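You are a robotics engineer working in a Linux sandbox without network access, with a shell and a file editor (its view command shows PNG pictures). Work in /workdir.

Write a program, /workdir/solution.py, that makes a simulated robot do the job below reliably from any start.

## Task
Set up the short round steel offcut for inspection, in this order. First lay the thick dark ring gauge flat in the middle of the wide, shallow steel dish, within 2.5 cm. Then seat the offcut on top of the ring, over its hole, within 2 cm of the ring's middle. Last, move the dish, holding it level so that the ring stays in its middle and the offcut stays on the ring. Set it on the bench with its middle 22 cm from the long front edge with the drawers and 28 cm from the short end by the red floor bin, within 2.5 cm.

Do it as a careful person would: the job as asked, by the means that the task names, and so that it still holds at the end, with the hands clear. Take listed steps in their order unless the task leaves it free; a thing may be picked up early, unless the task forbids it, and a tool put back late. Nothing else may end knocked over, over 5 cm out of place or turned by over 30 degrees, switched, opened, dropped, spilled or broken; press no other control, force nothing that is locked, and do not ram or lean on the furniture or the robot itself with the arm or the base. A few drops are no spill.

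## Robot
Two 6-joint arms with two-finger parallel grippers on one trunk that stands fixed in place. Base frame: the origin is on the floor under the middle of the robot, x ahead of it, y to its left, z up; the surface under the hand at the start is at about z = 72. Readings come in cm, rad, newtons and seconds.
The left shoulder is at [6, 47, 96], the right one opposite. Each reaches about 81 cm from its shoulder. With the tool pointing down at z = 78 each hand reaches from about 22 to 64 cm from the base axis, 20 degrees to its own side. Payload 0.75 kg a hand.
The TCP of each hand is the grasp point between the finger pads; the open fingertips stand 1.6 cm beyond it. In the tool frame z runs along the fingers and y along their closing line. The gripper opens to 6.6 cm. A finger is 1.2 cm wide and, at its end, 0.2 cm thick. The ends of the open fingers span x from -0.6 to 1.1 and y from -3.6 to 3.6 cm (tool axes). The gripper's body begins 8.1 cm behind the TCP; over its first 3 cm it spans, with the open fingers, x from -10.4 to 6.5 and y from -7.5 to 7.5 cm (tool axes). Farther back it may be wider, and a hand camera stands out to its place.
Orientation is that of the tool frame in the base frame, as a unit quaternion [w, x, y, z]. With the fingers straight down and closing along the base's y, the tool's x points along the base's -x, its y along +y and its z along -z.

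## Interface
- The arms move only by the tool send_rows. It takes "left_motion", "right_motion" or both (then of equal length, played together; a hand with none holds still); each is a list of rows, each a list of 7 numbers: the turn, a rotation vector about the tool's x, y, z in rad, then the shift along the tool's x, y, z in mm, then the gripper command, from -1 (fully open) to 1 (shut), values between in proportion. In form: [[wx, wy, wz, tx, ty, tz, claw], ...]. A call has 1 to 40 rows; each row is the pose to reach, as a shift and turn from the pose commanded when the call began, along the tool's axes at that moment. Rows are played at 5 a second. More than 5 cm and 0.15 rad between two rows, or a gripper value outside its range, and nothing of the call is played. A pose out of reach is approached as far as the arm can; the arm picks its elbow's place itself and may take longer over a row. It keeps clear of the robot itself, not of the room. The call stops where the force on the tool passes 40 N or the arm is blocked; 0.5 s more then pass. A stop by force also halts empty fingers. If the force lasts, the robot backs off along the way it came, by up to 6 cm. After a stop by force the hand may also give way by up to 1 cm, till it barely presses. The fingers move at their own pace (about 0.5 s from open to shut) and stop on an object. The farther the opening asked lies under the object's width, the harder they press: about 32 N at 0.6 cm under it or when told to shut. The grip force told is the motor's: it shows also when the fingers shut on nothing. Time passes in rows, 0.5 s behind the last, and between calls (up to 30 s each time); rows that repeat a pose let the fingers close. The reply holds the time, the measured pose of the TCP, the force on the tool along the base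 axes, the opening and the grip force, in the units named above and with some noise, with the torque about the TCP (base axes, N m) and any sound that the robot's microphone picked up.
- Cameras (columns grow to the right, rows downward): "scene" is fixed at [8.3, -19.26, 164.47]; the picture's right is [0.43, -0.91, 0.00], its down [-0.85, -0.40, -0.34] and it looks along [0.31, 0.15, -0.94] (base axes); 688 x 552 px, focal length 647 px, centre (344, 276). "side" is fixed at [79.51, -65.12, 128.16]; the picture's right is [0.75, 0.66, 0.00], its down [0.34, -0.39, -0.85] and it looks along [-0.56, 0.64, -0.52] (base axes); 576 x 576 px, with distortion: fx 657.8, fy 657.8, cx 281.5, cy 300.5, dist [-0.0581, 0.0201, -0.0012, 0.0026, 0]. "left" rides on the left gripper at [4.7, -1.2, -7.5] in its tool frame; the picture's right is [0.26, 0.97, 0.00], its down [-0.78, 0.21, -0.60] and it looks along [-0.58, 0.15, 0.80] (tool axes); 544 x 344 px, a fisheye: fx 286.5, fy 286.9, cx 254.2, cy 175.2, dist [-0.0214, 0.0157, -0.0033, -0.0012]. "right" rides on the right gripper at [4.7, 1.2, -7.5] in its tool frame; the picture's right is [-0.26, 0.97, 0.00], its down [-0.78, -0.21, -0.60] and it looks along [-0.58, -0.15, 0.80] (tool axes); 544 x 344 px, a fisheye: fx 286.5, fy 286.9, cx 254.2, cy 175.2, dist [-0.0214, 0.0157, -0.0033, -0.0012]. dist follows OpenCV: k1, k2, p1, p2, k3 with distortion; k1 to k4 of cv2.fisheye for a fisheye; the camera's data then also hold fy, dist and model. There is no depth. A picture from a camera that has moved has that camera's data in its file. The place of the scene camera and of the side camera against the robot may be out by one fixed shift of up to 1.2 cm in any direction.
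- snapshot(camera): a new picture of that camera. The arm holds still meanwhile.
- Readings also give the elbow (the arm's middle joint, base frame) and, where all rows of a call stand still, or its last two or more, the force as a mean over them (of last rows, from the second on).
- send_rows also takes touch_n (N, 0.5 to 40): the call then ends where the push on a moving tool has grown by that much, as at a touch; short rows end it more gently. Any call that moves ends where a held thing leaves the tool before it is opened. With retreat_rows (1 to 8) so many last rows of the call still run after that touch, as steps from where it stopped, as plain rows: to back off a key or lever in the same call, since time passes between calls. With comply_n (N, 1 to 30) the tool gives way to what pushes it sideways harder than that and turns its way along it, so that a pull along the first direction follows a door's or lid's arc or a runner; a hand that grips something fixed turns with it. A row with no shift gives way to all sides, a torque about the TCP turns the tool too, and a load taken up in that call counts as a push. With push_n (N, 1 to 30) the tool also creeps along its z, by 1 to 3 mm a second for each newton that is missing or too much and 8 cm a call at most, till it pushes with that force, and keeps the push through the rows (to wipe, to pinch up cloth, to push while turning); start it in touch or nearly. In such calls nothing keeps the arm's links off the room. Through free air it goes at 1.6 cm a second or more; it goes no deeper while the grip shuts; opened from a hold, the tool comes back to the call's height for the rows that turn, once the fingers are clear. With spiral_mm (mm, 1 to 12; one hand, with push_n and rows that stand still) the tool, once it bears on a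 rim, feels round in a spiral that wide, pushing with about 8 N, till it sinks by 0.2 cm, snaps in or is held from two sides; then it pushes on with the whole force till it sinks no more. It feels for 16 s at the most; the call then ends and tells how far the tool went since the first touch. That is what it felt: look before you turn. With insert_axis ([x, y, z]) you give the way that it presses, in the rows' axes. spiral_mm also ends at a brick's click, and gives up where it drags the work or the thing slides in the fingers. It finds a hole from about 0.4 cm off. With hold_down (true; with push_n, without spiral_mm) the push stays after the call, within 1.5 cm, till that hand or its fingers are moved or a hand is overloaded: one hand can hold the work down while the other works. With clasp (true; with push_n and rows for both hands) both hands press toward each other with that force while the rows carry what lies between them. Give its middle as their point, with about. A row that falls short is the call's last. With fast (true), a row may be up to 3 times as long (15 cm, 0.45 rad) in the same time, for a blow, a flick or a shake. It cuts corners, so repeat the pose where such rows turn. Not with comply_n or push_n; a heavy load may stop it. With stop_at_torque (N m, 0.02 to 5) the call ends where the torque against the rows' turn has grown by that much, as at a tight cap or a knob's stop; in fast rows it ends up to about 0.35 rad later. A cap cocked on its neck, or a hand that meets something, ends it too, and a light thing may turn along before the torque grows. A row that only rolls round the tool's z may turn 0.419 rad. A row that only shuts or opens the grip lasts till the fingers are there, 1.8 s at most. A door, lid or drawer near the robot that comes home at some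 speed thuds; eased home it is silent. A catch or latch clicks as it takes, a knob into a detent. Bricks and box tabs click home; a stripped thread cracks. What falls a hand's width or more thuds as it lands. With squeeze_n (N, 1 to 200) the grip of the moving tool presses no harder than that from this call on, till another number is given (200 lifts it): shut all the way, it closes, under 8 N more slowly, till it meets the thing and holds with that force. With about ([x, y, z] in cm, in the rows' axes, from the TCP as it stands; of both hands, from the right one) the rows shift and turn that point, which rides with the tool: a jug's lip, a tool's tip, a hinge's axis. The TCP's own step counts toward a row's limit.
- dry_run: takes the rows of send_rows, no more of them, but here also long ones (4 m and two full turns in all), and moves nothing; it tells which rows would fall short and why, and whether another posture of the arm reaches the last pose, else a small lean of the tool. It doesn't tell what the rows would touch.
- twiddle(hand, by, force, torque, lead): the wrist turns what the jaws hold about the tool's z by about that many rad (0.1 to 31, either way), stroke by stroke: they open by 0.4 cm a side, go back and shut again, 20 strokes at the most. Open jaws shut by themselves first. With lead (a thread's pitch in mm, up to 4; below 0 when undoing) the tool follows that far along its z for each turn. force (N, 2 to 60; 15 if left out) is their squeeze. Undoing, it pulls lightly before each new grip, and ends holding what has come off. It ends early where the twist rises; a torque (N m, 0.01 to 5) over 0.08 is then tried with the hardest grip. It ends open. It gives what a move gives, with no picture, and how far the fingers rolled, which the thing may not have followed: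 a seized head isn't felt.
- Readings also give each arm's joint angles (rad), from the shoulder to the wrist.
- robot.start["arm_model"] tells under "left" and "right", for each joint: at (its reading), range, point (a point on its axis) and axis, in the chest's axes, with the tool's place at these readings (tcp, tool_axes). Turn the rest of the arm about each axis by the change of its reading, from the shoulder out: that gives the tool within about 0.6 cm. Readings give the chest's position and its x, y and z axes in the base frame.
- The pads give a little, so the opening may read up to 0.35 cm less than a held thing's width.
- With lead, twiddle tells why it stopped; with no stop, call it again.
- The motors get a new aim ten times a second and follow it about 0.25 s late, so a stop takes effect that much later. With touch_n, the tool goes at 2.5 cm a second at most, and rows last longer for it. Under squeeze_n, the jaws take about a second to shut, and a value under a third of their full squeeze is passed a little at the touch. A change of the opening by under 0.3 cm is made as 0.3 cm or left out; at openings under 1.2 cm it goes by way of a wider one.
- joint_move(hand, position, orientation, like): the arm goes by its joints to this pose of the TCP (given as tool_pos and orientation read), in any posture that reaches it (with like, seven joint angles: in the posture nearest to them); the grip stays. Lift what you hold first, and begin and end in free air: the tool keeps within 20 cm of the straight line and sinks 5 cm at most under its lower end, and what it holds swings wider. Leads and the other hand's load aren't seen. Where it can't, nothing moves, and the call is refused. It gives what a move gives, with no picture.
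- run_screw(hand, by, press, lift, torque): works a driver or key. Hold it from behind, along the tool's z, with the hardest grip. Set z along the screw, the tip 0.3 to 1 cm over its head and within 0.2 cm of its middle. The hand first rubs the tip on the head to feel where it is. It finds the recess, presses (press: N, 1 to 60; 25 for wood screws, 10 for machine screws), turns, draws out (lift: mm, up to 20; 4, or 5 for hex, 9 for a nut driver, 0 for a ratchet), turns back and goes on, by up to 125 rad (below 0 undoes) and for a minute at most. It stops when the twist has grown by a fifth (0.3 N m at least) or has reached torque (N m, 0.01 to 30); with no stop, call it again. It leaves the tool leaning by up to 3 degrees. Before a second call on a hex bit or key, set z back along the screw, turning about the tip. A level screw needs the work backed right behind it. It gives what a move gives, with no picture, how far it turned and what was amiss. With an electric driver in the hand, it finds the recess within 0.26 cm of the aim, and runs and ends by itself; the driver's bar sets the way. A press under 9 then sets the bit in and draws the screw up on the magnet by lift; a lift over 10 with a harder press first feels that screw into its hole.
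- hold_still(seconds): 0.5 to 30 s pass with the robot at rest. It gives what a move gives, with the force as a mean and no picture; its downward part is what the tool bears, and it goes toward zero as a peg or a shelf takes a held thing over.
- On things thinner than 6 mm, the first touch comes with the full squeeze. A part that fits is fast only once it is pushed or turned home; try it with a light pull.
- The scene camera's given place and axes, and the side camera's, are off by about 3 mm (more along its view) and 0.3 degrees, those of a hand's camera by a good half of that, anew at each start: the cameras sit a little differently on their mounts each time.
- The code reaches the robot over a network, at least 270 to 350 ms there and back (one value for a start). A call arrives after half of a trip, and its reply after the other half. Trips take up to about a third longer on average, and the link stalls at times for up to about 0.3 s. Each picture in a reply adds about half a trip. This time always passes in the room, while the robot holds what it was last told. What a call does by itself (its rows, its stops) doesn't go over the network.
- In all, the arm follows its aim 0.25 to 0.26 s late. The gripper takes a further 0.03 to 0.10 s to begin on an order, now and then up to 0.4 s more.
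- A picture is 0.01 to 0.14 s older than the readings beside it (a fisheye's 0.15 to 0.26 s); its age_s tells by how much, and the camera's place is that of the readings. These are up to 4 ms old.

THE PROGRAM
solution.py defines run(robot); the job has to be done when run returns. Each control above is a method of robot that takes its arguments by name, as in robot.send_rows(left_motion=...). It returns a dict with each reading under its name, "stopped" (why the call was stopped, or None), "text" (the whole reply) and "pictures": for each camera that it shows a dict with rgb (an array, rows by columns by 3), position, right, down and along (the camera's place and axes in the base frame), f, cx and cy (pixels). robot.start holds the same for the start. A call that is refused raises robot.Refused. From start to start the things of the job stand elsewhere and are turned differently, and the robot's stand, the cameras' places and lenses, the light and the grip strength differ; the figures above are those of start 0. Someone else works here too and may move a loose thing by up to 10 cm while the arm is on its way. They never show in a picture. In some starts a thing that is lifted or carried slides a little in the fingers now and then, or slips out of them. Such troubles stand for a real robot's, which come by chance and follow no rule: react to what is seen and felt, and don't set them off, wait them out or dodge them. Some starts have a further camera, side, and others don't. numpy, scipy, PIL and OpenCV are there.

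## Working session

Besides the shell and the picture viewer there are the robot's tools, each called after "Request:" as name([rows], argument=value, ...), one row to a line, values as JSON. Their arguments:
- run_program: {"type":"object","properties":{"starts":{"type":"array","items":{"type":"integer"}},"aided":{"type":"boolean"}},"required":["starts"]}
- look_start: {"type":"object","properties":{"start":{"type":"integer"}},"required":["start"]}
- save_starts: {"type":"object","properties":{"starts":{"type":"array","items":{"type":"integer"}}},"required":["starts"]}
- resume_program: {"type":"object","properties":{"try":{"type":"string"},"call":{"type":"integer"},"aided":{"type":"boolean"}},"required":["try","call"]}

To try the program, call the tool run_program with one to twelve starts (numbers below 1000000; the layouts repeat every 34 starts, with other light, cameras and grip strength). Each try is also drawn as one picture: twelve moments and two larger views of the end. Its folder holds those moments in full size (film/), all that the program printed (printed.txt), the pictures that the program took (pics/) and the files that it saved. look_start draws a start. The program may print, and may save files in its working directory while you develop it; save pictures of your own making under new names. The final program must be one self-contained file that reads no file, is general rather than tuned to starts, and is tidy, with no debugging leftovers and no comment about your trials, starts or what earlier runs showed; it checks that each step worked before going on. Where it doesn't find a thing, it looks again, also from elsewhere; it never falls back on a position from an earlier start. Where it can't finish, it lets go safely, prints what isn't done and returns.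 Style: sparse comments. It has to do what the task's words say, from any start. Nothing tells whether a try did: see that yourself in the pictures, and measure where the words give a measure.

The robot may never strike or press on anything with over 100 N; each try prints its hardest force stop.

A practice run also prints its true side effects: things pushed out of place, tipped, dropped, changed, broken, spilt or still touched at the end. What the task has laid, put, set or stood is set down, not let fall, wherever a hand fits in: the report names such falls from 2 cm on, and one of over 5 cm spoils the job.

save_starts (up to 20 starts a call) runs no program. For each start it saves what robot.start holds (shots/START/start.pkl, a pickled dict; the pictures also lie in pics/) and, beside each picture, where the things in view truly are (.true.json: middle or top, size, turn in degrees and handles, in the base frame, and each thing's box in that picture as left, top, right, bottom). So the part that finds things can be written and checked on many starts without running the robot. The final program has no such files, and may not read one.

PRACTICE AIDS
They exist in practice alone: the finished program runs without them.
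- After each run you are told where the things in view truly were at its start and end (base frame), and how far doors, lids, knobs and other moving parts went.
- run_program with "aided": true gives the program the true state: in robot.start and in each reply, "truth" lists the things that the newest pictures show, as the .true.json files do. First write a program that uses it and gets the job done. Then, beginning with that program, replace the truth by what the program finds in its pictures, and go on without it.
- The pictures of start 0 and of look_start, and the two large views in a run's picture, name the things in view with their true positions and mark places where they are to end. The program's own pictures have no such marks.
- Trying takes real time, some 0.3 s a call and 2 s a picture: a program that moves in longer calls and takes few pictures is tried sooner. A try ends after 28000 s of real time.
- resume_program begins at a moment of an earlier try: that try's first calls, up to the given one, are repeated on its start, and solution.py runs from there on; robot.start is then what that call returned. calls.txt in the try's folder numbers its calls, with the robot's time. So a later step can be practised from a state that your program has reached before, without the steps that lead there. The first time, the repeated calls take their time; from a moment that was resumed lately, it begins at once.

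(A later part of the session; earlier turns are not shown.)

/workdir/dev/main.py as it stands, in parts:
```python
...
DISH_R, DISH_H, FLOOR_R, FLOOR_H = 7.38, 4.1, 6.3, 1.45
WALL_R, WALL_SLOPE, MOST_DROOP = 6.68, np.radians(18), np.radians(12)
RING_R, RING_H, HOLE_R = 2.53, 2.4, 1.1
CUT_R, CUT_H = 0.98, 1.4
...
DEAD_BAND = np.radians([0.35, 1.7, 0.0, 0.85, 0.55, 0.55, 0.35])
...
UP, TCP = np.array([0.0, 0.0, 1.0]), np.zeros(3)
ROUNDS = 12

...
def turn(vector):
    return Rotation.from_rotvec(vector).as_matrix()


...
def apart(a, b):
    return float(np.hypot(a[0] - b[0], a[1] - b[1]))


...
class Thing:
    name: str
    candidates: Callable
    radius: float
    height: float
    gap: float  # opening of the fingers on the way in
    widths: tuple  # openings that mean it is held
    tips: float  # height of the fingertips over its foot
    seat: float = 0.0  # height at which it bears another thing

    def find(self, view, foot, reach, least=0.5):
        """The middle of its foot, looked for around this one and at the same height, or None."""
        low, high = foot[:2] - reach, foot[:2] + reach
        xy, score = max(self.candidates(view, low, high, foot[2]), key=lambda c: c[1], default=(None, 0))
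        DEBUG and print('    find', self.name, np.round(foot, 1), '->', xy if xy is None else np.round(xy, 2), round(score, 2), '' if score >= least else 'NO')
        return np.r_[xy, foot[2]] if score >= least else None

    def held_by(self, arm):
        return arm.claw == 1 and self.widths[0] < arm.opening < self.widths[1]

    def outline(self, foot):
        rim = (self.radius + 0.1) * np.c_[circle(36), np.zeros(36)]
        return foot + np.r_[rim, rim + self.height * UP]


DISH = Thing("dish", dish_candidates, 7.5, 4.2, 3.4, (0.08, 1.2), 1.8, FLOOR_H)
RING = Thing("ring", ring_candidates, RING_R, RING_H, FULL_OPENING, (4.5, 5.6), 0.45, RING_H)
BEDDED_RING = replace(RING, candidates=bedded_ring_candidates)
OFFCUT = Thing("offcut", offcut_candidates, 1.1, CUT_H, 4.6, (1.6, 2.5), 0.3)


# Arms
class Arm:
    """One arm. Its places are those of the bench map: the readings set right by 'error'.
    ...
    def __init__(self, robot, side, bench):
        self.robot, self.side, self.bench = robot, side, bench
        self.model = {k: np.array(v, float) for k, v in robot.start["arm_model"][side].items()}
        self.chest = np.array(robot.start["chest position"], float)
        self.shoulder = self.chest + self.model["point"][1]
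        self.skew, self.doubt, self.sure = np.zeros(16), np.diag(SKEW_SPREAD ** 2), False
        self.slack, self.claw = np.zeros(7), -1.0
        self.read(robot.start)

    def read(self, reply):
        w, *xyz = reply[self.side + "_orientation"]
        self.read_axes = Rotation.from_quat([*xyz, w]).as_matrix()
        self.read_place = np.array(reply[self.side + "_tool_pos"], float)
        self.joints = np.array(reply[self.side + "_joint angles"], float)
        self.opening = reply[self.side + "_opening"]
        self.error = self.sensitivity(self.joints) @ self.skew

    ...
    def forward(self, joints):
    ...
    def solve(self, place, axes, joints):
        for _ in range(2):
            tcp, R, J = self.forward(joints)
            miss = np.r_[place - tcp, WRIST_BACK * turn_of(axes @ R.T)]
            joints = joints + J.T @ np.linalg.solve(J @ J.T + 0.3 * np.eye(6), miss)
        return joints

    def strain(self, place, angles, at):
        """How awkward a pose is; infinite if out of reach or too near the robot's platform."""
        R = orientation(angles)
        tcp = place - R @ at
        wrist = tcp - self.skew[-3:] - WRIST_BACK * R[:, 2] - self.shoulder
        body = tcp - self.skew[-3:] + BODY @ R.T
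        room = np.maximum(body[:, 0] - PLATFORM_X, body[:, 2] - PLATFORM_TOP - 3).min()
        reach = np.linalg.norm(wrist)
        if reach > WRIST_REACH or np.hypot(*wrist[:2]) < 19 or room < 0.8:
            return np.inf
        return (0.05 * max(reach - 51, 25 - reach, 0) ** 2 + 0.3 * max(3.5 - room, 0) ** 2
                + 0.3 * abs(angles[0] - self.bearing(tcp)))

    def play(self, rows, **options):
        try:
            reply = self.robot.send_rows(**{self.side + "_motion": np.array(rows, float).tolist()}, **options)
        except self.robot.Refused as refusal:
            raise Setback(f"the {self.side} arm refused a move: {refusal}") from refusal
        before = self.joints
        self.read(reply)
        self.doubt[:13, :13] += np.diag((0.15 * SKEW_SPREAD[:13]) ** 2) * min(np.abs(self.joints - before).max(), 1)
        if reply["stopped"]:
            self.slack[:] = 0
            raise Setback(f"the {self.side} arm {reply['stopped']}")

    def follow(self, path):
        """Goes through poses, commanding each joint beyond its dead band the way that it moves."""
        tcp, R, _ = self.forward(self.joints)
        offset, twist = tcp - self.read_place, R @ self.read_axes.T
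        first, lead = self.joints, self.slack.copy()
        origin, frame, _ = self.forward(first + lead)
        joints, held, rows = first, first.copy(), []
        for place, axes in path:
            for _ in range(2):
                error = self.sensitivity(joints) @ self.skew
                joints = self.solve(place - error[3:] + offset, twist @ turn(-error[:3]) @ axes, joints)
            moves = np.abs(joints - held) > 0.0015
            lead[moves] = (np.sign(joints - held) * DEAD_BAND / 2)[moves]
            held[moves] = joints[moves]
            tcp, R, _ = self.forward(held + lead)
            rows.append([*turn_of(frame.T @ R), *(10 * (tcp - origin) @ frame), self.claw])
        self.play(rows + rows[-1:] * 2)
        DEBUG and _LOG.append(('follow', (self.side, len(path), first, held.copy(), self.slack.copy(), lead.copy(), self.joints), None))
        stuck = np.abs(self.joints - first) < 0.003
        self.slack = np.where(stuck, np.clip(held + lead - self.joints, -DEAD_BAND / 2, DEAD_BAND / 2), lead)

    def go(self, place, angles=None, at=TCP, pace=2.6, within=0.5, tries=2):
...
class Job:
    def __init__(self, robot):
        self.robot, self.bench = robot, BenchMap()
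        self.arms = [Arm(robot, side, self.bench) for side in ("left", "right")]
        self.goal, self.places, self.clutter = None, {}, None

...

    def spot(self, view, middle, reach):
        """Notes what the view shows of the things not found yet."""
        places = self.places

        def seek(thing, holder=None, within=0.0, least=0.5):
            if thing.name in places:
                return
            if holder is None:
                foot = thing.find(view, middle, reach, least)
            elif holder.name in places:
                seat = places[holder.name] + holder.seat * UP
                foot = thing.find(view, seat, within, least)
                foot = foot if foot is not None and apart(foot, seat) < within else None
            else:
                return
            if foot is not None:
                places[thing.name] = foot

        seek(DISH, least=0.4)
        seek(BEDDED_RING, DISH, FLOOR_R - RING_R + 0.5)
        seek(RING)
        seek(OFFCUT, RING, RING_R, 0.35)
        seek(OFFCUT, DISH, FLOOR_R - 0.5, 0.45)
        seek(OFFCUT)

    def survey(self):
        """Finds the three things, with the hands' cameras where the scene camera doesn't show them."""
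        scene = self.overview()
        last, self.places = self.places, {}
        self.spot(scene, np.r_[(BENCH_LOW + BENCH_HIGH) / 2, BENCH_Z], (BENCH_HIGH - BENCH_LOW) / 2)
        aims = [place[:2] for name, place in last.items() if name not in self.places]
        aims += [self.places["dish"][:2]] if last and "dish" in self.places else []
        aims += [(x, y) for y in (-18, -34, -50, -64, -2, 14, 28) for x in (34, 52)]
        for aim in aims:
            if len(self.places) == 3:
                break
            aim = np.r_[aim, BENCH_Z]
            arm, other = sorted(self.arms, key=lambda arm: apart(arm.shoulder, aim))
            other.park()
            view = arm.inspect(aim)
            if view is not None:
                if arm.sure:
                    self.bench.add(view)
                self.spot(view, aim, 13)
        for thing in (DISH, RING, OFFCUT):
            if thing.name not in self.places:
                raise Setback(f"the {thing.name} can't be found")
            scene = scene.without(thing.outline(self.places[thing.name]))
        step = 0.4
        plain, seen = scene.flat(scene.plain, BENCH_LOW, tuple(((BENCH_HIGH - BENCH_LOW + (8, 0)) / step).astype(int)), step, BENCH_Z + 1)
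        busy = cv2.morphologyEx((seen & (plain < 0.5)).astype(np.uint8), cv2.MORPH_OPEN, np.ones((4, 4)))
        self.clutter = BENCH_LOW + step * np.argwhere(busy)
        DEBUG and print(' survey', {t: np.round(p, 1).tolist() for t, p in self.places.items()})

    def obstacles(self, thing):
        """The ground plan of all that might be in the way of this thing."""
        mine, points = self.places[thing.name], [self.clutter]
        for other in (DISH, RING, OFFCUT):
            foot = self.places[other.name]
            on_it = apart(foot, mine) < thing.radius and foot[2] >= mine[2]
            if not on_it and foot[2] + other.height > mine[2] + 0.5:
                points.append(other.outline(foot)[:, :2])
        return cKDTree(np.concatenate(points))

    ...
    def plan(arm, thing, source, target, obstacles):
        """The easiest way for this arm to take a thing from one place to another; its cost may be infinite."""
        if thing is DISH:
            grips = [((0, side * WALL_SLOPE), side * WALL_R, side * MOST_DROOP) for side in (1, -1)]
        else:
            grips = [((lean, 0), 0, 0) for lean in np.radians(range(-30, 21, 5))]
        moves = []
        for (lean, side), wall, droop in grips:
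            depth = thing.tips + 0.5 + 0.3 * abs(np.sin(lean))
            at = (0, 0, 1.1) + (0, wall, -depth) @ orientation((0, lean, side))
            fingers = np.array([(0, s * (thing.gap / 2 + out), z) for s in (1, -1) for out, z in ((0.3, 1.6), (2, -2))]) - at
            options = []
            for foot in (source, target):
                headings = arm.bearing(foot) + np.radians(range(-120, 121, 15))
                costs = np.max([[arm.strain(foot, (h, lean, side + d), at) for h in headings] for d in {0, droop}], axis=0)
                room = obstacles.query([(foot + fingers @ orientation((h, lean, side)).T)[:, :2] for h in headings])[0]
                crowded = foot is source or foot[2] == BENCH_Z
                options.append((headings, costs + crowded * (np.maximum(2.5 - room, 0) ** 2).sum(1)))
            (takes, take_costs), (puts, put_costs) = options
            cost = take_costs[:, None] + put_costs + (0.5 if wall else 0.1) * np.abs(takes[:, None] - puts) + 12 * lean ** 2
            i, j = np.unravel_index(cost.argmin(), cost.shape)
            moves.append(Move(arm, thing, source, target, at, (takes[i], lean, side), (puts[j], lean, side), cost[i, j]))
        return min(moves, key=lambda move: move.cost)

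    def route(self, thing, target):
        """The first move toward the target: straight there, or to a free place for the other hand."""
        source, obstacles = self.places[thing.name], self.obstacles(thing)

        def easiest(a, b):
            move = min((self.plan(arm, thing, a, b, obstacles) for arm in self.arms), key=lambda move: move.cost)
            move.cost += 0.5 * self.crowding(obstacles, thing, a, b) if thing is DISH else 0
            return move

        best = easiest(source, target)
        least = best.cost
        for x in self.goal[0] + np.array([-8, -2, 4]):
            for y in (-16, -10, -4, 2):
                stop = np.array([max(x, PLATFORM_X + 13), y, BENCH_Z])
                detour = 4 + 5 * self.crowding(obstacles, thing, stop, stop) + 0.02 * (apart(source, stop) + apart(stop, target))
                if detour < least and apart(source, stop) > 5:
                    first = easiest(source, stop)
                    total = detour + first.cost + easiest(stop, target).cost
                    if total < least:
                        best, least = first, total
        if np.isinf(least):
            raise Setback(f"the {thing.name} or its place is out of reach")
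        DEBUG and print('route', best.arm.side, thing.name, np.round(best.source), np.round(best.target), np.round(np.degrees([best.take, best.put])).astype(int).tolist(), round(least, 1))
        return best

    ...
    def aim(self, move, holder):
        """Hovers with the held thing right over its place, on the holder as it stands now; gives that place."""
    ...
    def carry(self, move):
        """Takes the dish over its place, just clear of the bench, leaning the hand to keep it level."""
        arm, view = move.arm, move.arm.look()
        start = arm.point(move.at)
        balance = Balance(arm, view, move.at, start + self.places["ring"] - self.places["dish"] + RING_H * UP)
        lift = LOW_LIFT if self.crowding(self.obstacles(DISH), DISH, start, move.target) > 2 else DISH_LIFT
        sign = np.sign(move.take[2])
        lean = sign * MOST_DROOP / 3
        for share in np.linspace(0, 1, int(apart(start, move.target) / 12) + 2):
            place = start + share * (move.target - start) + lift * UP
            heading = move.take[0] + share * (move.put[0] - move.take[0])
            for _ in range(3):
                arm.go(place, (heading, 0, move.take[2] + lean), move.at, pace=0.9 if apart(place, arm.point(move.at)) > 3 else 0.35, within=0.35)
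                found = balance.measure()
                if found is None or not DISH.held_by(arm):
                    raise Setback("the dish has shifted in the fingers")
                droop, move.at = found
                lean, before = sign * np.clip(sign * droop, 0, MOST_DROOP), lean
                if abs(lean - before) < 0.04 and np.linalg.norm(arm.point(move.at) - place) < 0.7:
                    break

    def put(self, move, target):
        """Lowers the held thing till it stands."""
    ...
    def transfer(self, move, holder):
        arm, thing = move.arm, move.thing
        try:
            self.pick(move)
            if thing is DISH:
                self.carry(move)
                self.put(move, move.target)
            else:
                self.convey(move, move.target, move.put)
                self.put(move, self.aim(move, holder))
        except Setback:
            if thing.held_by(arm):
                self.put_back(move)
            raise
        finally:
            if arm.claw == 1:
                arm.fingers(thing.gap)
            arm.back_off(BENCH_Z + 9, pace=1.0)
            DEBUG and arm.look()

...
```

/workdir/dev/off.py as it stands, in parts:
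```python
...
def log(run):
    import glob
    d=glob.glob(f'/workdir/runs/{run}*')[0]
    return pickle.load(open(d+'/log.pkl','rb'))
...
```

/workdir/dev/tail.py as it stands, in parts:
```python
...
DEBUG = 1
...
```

View /workdir/runs/015_start4/film.png

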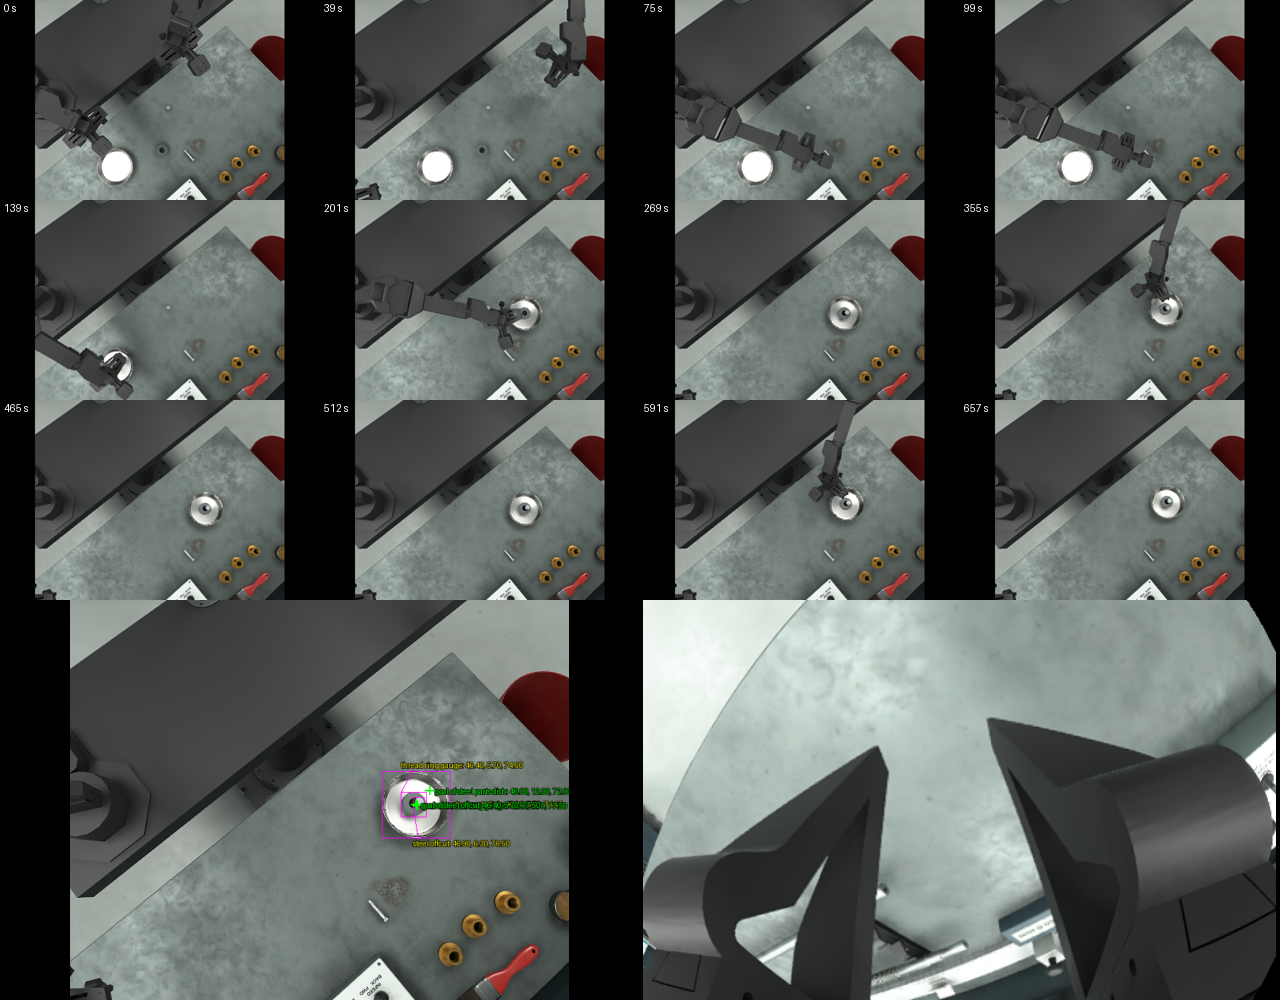

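```bash
cd /workdir/dev; cat > lag.py <<'EOF'
import off,sys,numpy as np,main as M
from scipy.spatial.transform import Rotation as Ro
np.set_printoptions(precision=2,suppress=True,linewidth=220)
class R: pass
def table(run):
    L=off.log(run); r=R(); r.start=L[0][2]; arms={s:M.Arm(r,s,None) for s in('left','right')}
    cmd={s:(a.read_place.copy(),a.read_axes.copy()) for s,a in arms.items()}; n=0; out=[]
    for name,kw,o in L:
        if name in('start','look','follow'): continue
        n+=1
        if name!='send_rows': continue
        k=[k for k in kw if k.endswith('_motion')][0]; s=k.split('_')[0]; a=arms[s]; row=np.array(kw[k][-1]); q0=a.joints
        p,A=cmd[s]; a.read(o)
        cmd[s]=(p+A@row[3:6]/10,A@M.turn(row[:3]))
        if o['stopped']: cmd[s]=(a.read_place,a.read_axes)
        tcp,Rm,J=a.forward(a.joints); q=a.joints
        for _ in range(3): q=a.solve(cmd[s][0]+tcp-a.read_place,Rm@a.read_axes.T@cmd[s][1],q)
        F=np.array(o.get(s+'_mean force') or o[s+'_force']); tau=J[:3].T@F+J[3:].T@np.array(o[s+'_moment'])*100/M.WRIST_BACK
        out.append(dict(n=n,s=s,lag=np.degrees(q-a.joints),tau=tau,dq=np.degrees(a.joints-q0),r=M.apart(a.read_place,a.shoulder),dish=row[6]==1 and a.opening<1,push='push_n' in kw,F=F,q=a.joints,rows=len(kw[k]),stop=bool(o['stopped'])))
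    return out
if __name__=='__main__':
    a,b=int(sys.argv[2]),int(sys.argv[3])
    for d in table(sys.argv[1]):
        if a<=d['n']<=b: print(d['n'],d['s'][0],'r%.0f'%d['r'],'D' if d['dish'] else '-','dq',d['dq'][[0,1,3]].round(1),'lag',d['lag'][[0,1,3,4,5,6]].round(1),'tau',d['tau'][[0,1,3,4,5]].round(),'|F| %.0f'%np.linalg.norm(d['F']),'push'*d['push'],'STOP'*d['stop'])
EOF
python3 lag.py 015_start4 64 168; python3 lag.py 013_start14 128 150
```

```text
64 r r34 - dq [ 6.4  6.5 13.1] lag [ 0.3 -0.   0.1 -1.3  0.4  1.3] tau [ -45. -195. -218.   25.   -1.] |F| 7  
65 r r33 - dq [-0.2  2.2  1.2] lag [-0.1 -0.1  0.3 -1.2  0.1  1.4] tau [   4. -229. -259.   56.   -4.] |F| 8  
67 r r34 - dq [3.7 9.8 3. ] lag [ 0.3  0.3  0.1 -1.9 -0.1  1.9] tau [ -48. -250. -272.   37.  -26.] |F| 8  
68 r r34 - dq [ 0.4  0.6 -0.3] lag [ 0.2  0.2 -0.8 -2.1 -0.1  2.2] tau [ 40.  60. 440. -58. 246.] |F| 13  
70 r r34 - dq [2.1 5.6 0. ] lag [-0.1  0.1  0.2 -1.8 -0.3  1.8] tau [ -32. -185.  -83.   12.   33.] |F| 6  
72 r r34 D dq [0.1 0.  0. ] lag [-0.1  0.1  0.1 -2.4  0.1  1.2] tau [ -44. -200. -120.   41.   50.] |F| 7  
74 r r34 D dq [-2.7  0.1 -0.1] lag [-0.4 -2.6 -0.7 -1.4  0.3  1.6] tau [  59.  580.  331. -105. -100.] |F| 17  
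75 r r35 D dq [-0.2 -1.  -0.4] lag [-0.1 -2.5 -0.4 -1.1 -0.4  1.4] tau [  -9.  569.  278. -100.  -67.] |F| 16  
77 r r37 D dq [21.  -0.9 -1.2] lag [ 0.1  0.1 -0.8 -1.6 -0.1  1.9] tau [ 49. 254. 596. -94. 200.] |F| 13  
79 r r42 D dq [17.   5.2 -9.3] lag [-0.1  0.  -1.  -0.5  0.4  0.8] tau [ 50. 285. 656. -74. 290.] |F| 15  
80 r r43 D dq [-0.5  0.  -0.3] lag [-0.1 -2.  -1.  -1.1  0.6  1.6] tau [ 67. 584. 401. -73.  34.] |F| 13  
82 r r50 D dq [ 13.3   7.5 -16.5] lag [ 0.2  0.  -1.1 -0.1  0.2  0.8] tau [ 54. 397. 771. -71. 334.] |F| 19  
83 r r50 D dq [ 0.1  0.1 -0.2] lag [ 0.2  0.1 -0.9  0.3 -0.1  0.1] tau [ 49. 252. 541. -63. 290.] |F| 13  
85 r r58 D dq [  9.2  12.7 -24.9] lag [ 0.2 -0.1 -1.3  0.3  0.4  0.3] tau [ 45. 546. 909. -60. 478.] |F| 25  
86 r r58 D dq [ 0.   0.  -0.6] lag [ 0.1 -2.1 -0.9  0.7 -0.2 -0.2] tau [ 12. 694. 602. -61. 274.] |F| 11  
88 r r58 D dq [0.1 1.3 0.3] lag [ 0.  -0.5  0.3  0.4 -0.4  0.2] tau [ -7. -31. -91. -10.  -6.] |F| 5  
89 r r58 D dq [0.  0.2 0. ] lag [ 0.1 -0.6  0.1  0.1  0.3  0.5] tau [ -24. -102.    7.  -13.   83.] |F| 4 push 
91 r r59 - dq [0.1 0.  0.1] lag [ 0.  -0.7  0.2  0.4  0.6 -0.2] tau [ -30. -106.   30.   -4.   73.] |F| 5  
92 r r57 - dq [-0.9 -9.4  6.5] lag [-0.4 -2.6  0.   0.2  1.6  0.1] tau [ -55.   82. -512.   31. -400.] |F| 23  
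94 r r54 - dq [ -1.1 -10.    4.6] lag [-0.4 -2.4 -0.1  0.4  1.7  0.3] tau [ -43.   41. -516.   29. -395.] |F| 21  
95 r r34 - dq [-67.9 -30.4  25.7] lag [ 0.  -0.1 -1.9 -1.2  1.9  0.8] tau [ 41. 112. 524.  -1. 245.] |F| 15  
97 l r61 - dq [ 84.2  45.3 -48.8] lag [-0.4  1.5 -1.6  0.6  0.4 -0.8] tau [-24. 233. 651.  -7. 432.] |F| 25  
98 l r61 - dq [-0.7  2.3  2.4] lag [-0.4  1.6 -0.7 -0.   0.2 -0. ] tau [  15. -370. -292.   -1. -105.] |F| 6  
100 l r63 - dq [  0.5  12.4 -11.1] lag [-0.4  1.5 -1.3  0.  -0.1 -0.3] tau [-20. 237. 678.  -5. 505.] |F| 29  
101 l r63 - dq [-0.6  0.1  0.4] lag [-0.4 -0.5 -0.2  0.  -0.2 -0.1] tau [  41. -133. -430.    6. -305.] |F| 20  
103 l r64 - dq [ 0.3  4.  -5.4] lag [-0.2  1.7 -1.2 -0.1 -0.   0.1] tau [-33. 191. 695.   2. 552.] |F| 34  
104 l r65 - dq [ 0.1  0.3 -0.3] lag [-0.2  1.9 -1.1  0.5 -0.3 -0.2] tau [ -42. -217.  252.  -22.  339.] |F| 22  
106 l r65 - dq [ 0.3  0.1 -0.2] lag [-0.6  1.8 -0.8  0.2 -0.1 -0.3] tau [  12. -154.  314.  -12.  331.] |F| 25  
107 l r64 - dq [-0.1 -2.2  1.8] lag [-0.4 -0.8 -1.6 -0.   1.  -0. ] tau [  -0.   -5. -592.    4. -552.] |F| 33  
108 l r65 - dq [ 0.  -0.4 -2.4] lag [-0.3 -1.4 -1.3  0.2 -0.1 -0.3] tau [-22. 498. 221.   0.  12.] |F| 9  
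110 l r64 - dq [-3.9 -2.1  4.2] lag [-0.5 -1.4 -0.5  0.1 -0.1 -0. ] tau [  33.  -16. -532.    5. -481.] |F| 28  
111 l r64 - dq [ 0.5 -2.3  0.4] lag [-0.3 -1.3 -0.7 -0.1  0.2  0.3] tau [ -27.   41. -506.   -1. -485.] |F| 29  
112 l r63 - dq [-11.9  -1.5   2.5] lag [-0.3  0.8 -1.6 -0.4  0.4  0.2] tau [  5. 386. 632.   0. 387.] |F| 22  
113 l r64 - dq [ 0.4  0.1 -0.8] lag [-0.1  1.4 -1.4 -0.7  0.1  0.5] tau [-49. 335. 706.  -6. 492.] |F| 27  
115 l r63 - dq [-0.7  0.   1.6] lag [-0.5  1.6 -1.5 -0.2  0.6 -0.2] tau [  20. -360. -356.    3. -161.] |F| 9  
116 l r63 - dq [-0.2  0.  -1.3] lag [-0.4  1.9 -2.1 -0.3  0.4  0.1] tau [ 32. 320. 727.  -8. 499.] |F| 29  
118 l r63 - dq [0.  1.1 0.5] lag [-0.5  1.8 -1.5 -0.3  0.4  0.1] tau [   6. -135.   76.   -8.  126.] |F| 9  
119 l r63 - dq [0.  0.2 0. ] lag [-0.5  1.5 -1.5 -0.2  0.9  0.1] tau [   8. -193.  108.   -4.  183.] |F| 12 push 
121 l r63 - dq [-0.1  0.1 -0.1] lag [-0.4  1.3 -1.2 -0.3  0.8  0.2] tau [-10. -99. 347.   4. 321.] |F| 22  
122 l r62 - dq [ 0.  -4.1  4. ] lag [-0.3 -1.9 -0.3 -0.3  0.7  0.2] tau [ -58.  -39. -595.   -5. -501.] |F| 28  
124 l r59 - dq [  0.  -12.5   8.8] lag [-0.3 -0.9 -1.5 -0.4  1.2  0.1] tau [  -7.  -21. -608.   -4. -493.] |F| 26  
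125 l r34 - dq [-68.7 -41.2  45.3] lag [ 0.4  0.2 -1.8 -1.5  1.1  1.5] tau [ 26. 116. 531.  -6. 254.] |F| 15  
127 l r54 - dq [ 79.6  36.  -32.9] lag [-0.4  1.3 -1.8  0.4  0.8 -0.7] tau [-93. 156. 587.  20. 366.] |F| 20  
128 l r55 - dq [0.  0.7 0.1] lag [-0.4  1.3 -1.   0.3  0.7 -0.3] tau [  19. -317. -275.  -38.  -65.] |F| 7  
130 l r57 - dq [-1.9 10.1 -4.8] lag [-0.6  1.1 -1.5 -0.2  0.5 -0.1] tau [-57. 128. 589.  37. 408.] |F| 21  
131 l r56 - dq [0.4 0.  0.6] lag [-0.4 -0.8 -0.9 -0.2  1.  -0.2] tau [  34.  -89. -483.  -21. -295.] |F| 19  
133 l r58 - dq [-1.   4.9 -3.8] lag [-0.7  1.  -1.5  0.1  0.7 -0.8] tau [-68. 137. 596.  41. 412.] |F| 22  
134 l r58 - dq [-0.1  0.3 -0.1] lag [-0.5  0.7 -0.3  0.1  0.5 -0.5] tau [  30. -195.  -17.   -2.   32.] |F| 6  
136 l r58 D dq [0.  0.1 0. ] lag [-0.6  0.8 -0.5  0.6  0.7  0.2] tau [  49. -307. -127.  -44.   22.] |F| 6  
138 l r56 D dq [ 1.2 -2.4  4.8] lag [-0.4 -2.9 -0.8 -0.3  0.5 -0.1] tau [  86.  500. -265.   15. -345.] |F| 27  
139 l r57 D dq [-0.1 -0.2 -0.4] lag [-0.4 -4.7 -1.4 -0.6  0.2 -0.5] tau [  50. 1242.  418.   89.  -80.] |F| 27  
141 l r57 D dq [ 0.  -0.1 -0.1] lag [ 0. -0.  0.  0.  0. -0.] tau [  61.   13. -107.   12.  -86.] |F| 5  STOP
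142 l r57 D dq [0.1 0.8 0.1] lag [-0.   0.8 -0.2 -0.4 -0.4  0.7] tau [ 44. -96. 169.  44. 167.] |F| 10  
143 l r57 D dq [0. 0. 0.] lag [-0.1  0.8 -0.2 -0.2 -0.3  0.4] tau [  35. -110.   70.   35.   88.] |F| 6 push 
145 l r57 - dq [-0.1  0.   0. ] lag [-0.   0.7 -0.1  0.1 -0.3  0.6] tau [ -2. -45.  89.  11.  89.] |F| 5  
146 l r55 - dq [ 1.7 -8.6  5.1] lag [ 0.3 -1.4  0.4  0.4  0.1  0.1] tau [  77.   70. -524.  -36. -407.] |F| 23  
148 l r53 - dq [ 2.1 -9.2  2.8] lag [ 0.  -1.2  0.4  0.7  0.  -0.4] tau [  87.   20. -557.  -40. -425.] |F| 22  
149 l r34 - dq [-82.  -31.4  27.7] lag [ 0.1  0.3 -0.1 -1.1 -0.1  1. ] tau [ 27. 124. 537. -18. 253.] |F| 15  
151 l r53 - dq [ 79.7  33.6 -29.8] lag [ 0.2  1.1 -0.2  0.2 -0.5  0.4] tau [-93. 136. 589.  16. 401.] |F| 19  
153 l r55 - dq [-1.7  9.8 -2.3] lag [-0.1  1.4 -0.6  0.2 -0.6  0.4] tau [-66. 144. 599.  41. 396.] |F| 20  
154 l r56 - dq [-0.1  0.5 -0.8] lag [-0.   1.3 -0.5  0.4 -0.5 -0. ] tau [-34. 148. 620.  28. 379.] |F| 22  
156 l r56 - dq [-0.8  5.  -2.6] lag [ 0.   1.5 -1.   0.3 -0.2  0.3] tau [-82. 120. 575.  35. 385.] |F| 21  
157 l r56 - dq [ 0.4  0.1 -0.6] lag [ 0.3  1.4 -0.7  0.3 -0.   0.4] tau [-104.  157.  623.    6.  376.] |F| 23  
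159 l r57 D dq [ 0.   0.1 -0.3] lag [ 0.2  1.4 -0.6  0.5  0.2  0.7] tau [-50. -24. 258. -25. 208.] |F| 12  
161 l r56 D dq [ 1.1 -1.2  3.6] lag [ 0.3 -1.6  0.7 -0.7 -0.4  1.1] tau [ 111.  109. -585.   -6. -410.] |F| 28  
162 l r56 D dq [ 0.1 -0.5  0.9] lag [ 0.3 -2.5  0.3 -0.4 -0.4  0.6] tau [  86.  404. -416.   19. -388.] |F| 30  
164 l r56 D dq [-0.4 -0.4 -1.7] lag [-0.  -3.  -0.6 -0.3 -0.4  0.2] tau [  25. 1054.  574.   90.   79.] |F| 19  
165 l r57 D dq [ 0.  -0.1 -0.2] lag [ 0.  -3.3 -0.6 -0.3 -0.7  0.2] tau [  38. 1005.  372.   78.   -2.] |F| 21  
167 l r56 D dq [-0.1  0.   2.1] lag [-0.  0. -0.  0.  0. -0.] tau [-78. 497. 754.  73. 368.] |F| 19  STOP
168 l r56 D dq [ 0.   0.4 -0.2] lag [-0.  -0.4  0.3 -0.   0.3 -0.2] tau [-105.  321.  680.   69.  389.] |F| 19 push 
129 l r45 - dq [ 91.8  30.1 -21.5] lag [ 0.2  0.9 -0.7 -0.1  0.6 -0.2] tau [-111.   95.  426.   40.  243.] |F| 14  
130 l r46 - dq [0.3 0.7 0.5] lag [ 0.2  0.7  0.4  0.1 -0.3  0. ] tau [ -27. -205. -153.  -53.    3.] |F| 5  
132 l r45 - dq [-2.8  6.8  3.2] lag [-0.2  1.1 -0.  -0.1  0.2  0.2] tau [  54. -248. -204.   -0.  -31.] |F| 6  
133 l r45 - dq [-0.2  0.7 -1.2] lag [-0.1  0.8 -0.1 -0.2 -0.   0.3] tau [-32.  67. 426.  29. 242.] |F| 14  
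135 l r45 - dq [-1.3  3.7  1. ] lag [-0.   0.9  0.5 -0.8 -0.4  0.8] tau [  50. -233. -178.    1.  -20.] |F| 5  
137 l r45 D dq [-0.2  0.   0.2] lag [ 0.2  0.9  0.4 -0.3 -0.2 -0.7] tau [  -9. -389. -268.  -32.  -55.] |F| 7  
139 l r45 D dq [ 2.1  0.  -0.5] lag [ 0.2 -1.5 -0.3 -1.   0.1  0.4] tau [-73. 568. 387. 107.  16.] |F| 12  
140 l r45 D dq [-0.4 -0.1  0.6] lag [-0.1 -2.1  0.2 -1.   0.   0.7] tau [ 157.  370. -311.   63. -357.] |F| 22  
142 l r45 D dq [ 0.3 -0.9 -0.3] lag [ 0.3 -2.3 -0.5 -1.1  0.4  0.3] tau [ -21.  713.  307.  129. -102.] |F| 17  
144 l r48 D dq [-0.1  2.3 -6.7] lag [-0.1  0.1 -0.3 -0.7  0.1 -0.2] tau [-79. 389. 655. 120. 275.] |F| 17  
145 l r47 D dq [-0.2  0.4  0.7] lag [-0.1  0.3  0.1 -1.   0.1 -0.1] tau [ 26.  40.   2.  73. -36.] |F| 2  
147 l r48 D dq [ 0.   2.1 -0.4] lag [-0.1  0.4 -0.3 -1.  -0.1 -0. ] tau [-85. 228. 569. 122. 309.] |F| 16  
149 l r48 - dq [ 0.   0.1 -0.4] lag [-0.1  0.4  0.  -0.2 -0.1 -0. ] tau [-49.  82. 289.  53. 172.] |F| 9  
150 l r47 - dq [ 3.2 -6.6  0.2] lag [ 0.1 -1.3 -0.5  0.5  0.3 -0.4] tau [-11. 363. 191.  30. -35.] |F| 8  
```

```bash
cd /workdir/dev; python3 - <<'EOF'
s=open('main.py').read()
def rep(a,b,n=1):
    global s
    assert s.count(a)==n,(a,s.count(a))
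    s=s.replace(a,b)
def between(a,b,new):
    global s
    i=s.index(a); j=s.index(b,i); s=s[:i]+new+s[j:]
between("    def find(self, view, foot, reach, least=0.5):","    def held_by",'''    def sightings(self, view, foot, reach):
        """Where the middle of its foot might be, around this one and at the same height, with scores."""
        found = [(np.r_[xy, foot[2]], score) for xy, score in self.candidates(view, foot[:2] - reach, foot[:2] + reach, foot[2])]
        DEBUG and print('    find', self.name, np.round(foot, 1), '->', *[f'{np.round(f[:2], 2)} {c:.2f}' for f, c in sorted(found, key=lambda f: -f[1])[:2]])
        return found

    def find(self, view, foot, reach, least):
        foot, score = max(self.sightings(view, foot, reach), key=lambda sighting: sighting[1], default=(None, 0))
        return foot if score >= least else None

''')
rep('''    seat: float = 0.0  # height at which it bears another thing
''','''    seat: float = 0.0  # height at which it bears another thing
    room: float = 0.0  # how far from its middle that thing may lie
''')
rep("1.8, FLOOR_H)","1.8, FLOOR_H, FLOOR_R - 0.5)")
rep("0.45, RING_H)","0.45, RING_H, RING_R)")
between("    def spot(self","    def survey",'''    def can_lie(self, thing, foot):
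        """Whether the thing would be on or beside those below it in the stack."""
        for holder in STACK[:[t.name for t in STACK].index(thing.name)]:
            if holder.name in self.places:
                base = self.places[holder.name]
                on_it = foot[2] > base[2] + 1 and apart(foot, base) < holder.room
                if not on_it and apart(foot, base) < holder.radius + thing.radius - 0.8 - 2.5 * (holder is DISH):
                    return False
        return True

    def spot(self, view, middle, reach):
        """Notes what the view shows of the things not found yet."""
        # The dish's floor, seen through the ring's hole, looks much like a seated offcut.
        options = ((DISH, None, 0.4), (RING, None, 0.5), (BEDDED_RING, DISH, 0.5),
                   (OFFCUT, None, 0.5), (OFFCUT, DISH, 0.5), (OFFCUT, RING, 0.35 if self.seated else 0.65))
        for name in (thing.name for thing in STACK):
            best = 0
            for thing, holder, least in (option for option in options if option[0].name == name):
                if not best and name in self.places and self.can_lie(thing, self.places[name]):
                    break
                if holder is None:
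                    self.places.pop(name, None)
                    sightings = thing.sightings(view, middle, reach)
                elif holder.name in self.places:
                    seat = self.places[holder.name] + holder.seat * UP
                    sightings = [s for s in thing.sightings(view, seat, holder.room) if apart(s[0], seat) < holder.room]
                else:
                    continue
                for foot, score in sightings:
                    if score - least > best and self.can_lie(thing, foot):
                        self.places[name], best = foot, score - least

''')
rep('''OFFCUT = Thing("offcut", offcut_candidates, 1.1, CUT_H, 4.6, (1.6, 2.5), 0.3)
''','''OFFCUT = Thing("offcut", offcut_candidates, 1.1, CUT_H, 4.6, (1.6, 2.5), 0.3)
STACK = (DISH, RING, OFFCUT)
''')
rep("for thing in (DISH, RING, OFFCUT):","for thing in STACK:")
rep("for other in (DISH, RING, OFFCUT):","for other in STACK:")
rep("self.goal, self.places, self.clutter = None, {}, None","self.goal, self.places, self.clutter, self.seated = None, {}, None, False")
rep('''                self.put(move, self.aim(move, holder))
''','''                self.put(move, self.aim(move, holder))
                self.seated = holder is BEDDED_RING
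''')
# reach
rep("        self.slack, self.claw = np.zeros(7), -1.0\n","        self.slack, self.claw, self.easy_reach = np.zeros(7), -1.0, 50.0\n")
rep('''        self.opening = reply[self.side + "_opening"]
''','''        self.opening, self.force = reply[self.side + "_opening"], reply[self.side + "_force"]
''')
rep("    def strain(self, place, angles, at):","    def strain(self, place, angles, at, heavy=False):")
rep("        return (0.05 * max(reach - 51, 25 - reach, 0) ** 2 +","        return (0.06 * max(reach - self.easy_reach + 10 * heavy, 25 - reach, 0) ** 2 +")
rep('''            self.slack[:] = 0
''','''            self.slack[:] = 0
            self.easy_reach -= 2 * ("force" in reply["stopped"])
''')
rep('''        self.slack = np.where(stuck, np.clip(held + lead - self.joints, -DEAD_BAND / 2, DEAD_BAND / 2), lead)
''','''        lag = held + lead - self.joints
        self.slack = np.where(stuck, np.clip(lag, -DEAD_BAND / 2, DEAD_BAND / 2), lead)
        if abs(self.force[2]) > 17:  # a straining shoulder is not urged any harder
            self.slack[1] = lag[1]
''')
rep('''                costs = np.max([[arm.strain(foot, (h, lean, side + d), at) for h in headings] for d in {0, droop}], axis=0)
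''','''                heavy = thing is DISH and foot is source
                costs = np.max([[arm.strain(foot, (h, lean, side + d), at, heavy) for h in headings] for d in {0, droop}], axis=0)
''')
rep('''        for x in self.goal[0] + np.array([-8, -2, 4]):
            for y in (-16, -10, -4, 2):''','''        for x in self.goal[0] + np.array([-10, -4, 2]):
            for y in (-16, -10, -4, 2, 8):''')
rep('''                if found is None or not DISH.held_by(arm):
''','''                if found is None or not DISH.held_by(arm) or sign * found[0] > MOST_DROOP + 0.07:
''')
rep("ROUNDS = 12","ROUNDS = 16")
open('main.py','w').write(s)
EOF
cat main.py tail.py > ../solution.py; python3 -c "import main"; cat > brief.py <<'EOF'
import sys,glob,re
for d in sorted(glob.glob(f'/workdir/runs/{sys.argv[1]}_*'),key=lambda d:int(d.split('start')[1])):
    print('==',d.split('/')[-1]); dr=[]
    for l in open(d+'/dbg.txt'):
        if l.startswith('    droop'): w=l.replace('[',' ').replace(']',' ').split(); dr.append('%d/%s'%(float(w[1]),w[4][1:])); continue
        if l.startswith(('route','Look','RESULT','Not','Trace')) :
            if dr: print('     droop',' '.join(dr)); dr=[]
            print('  ',re.sub(r'\s+',' ',l)[:125])
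EOF
```

```text
(no output)
```

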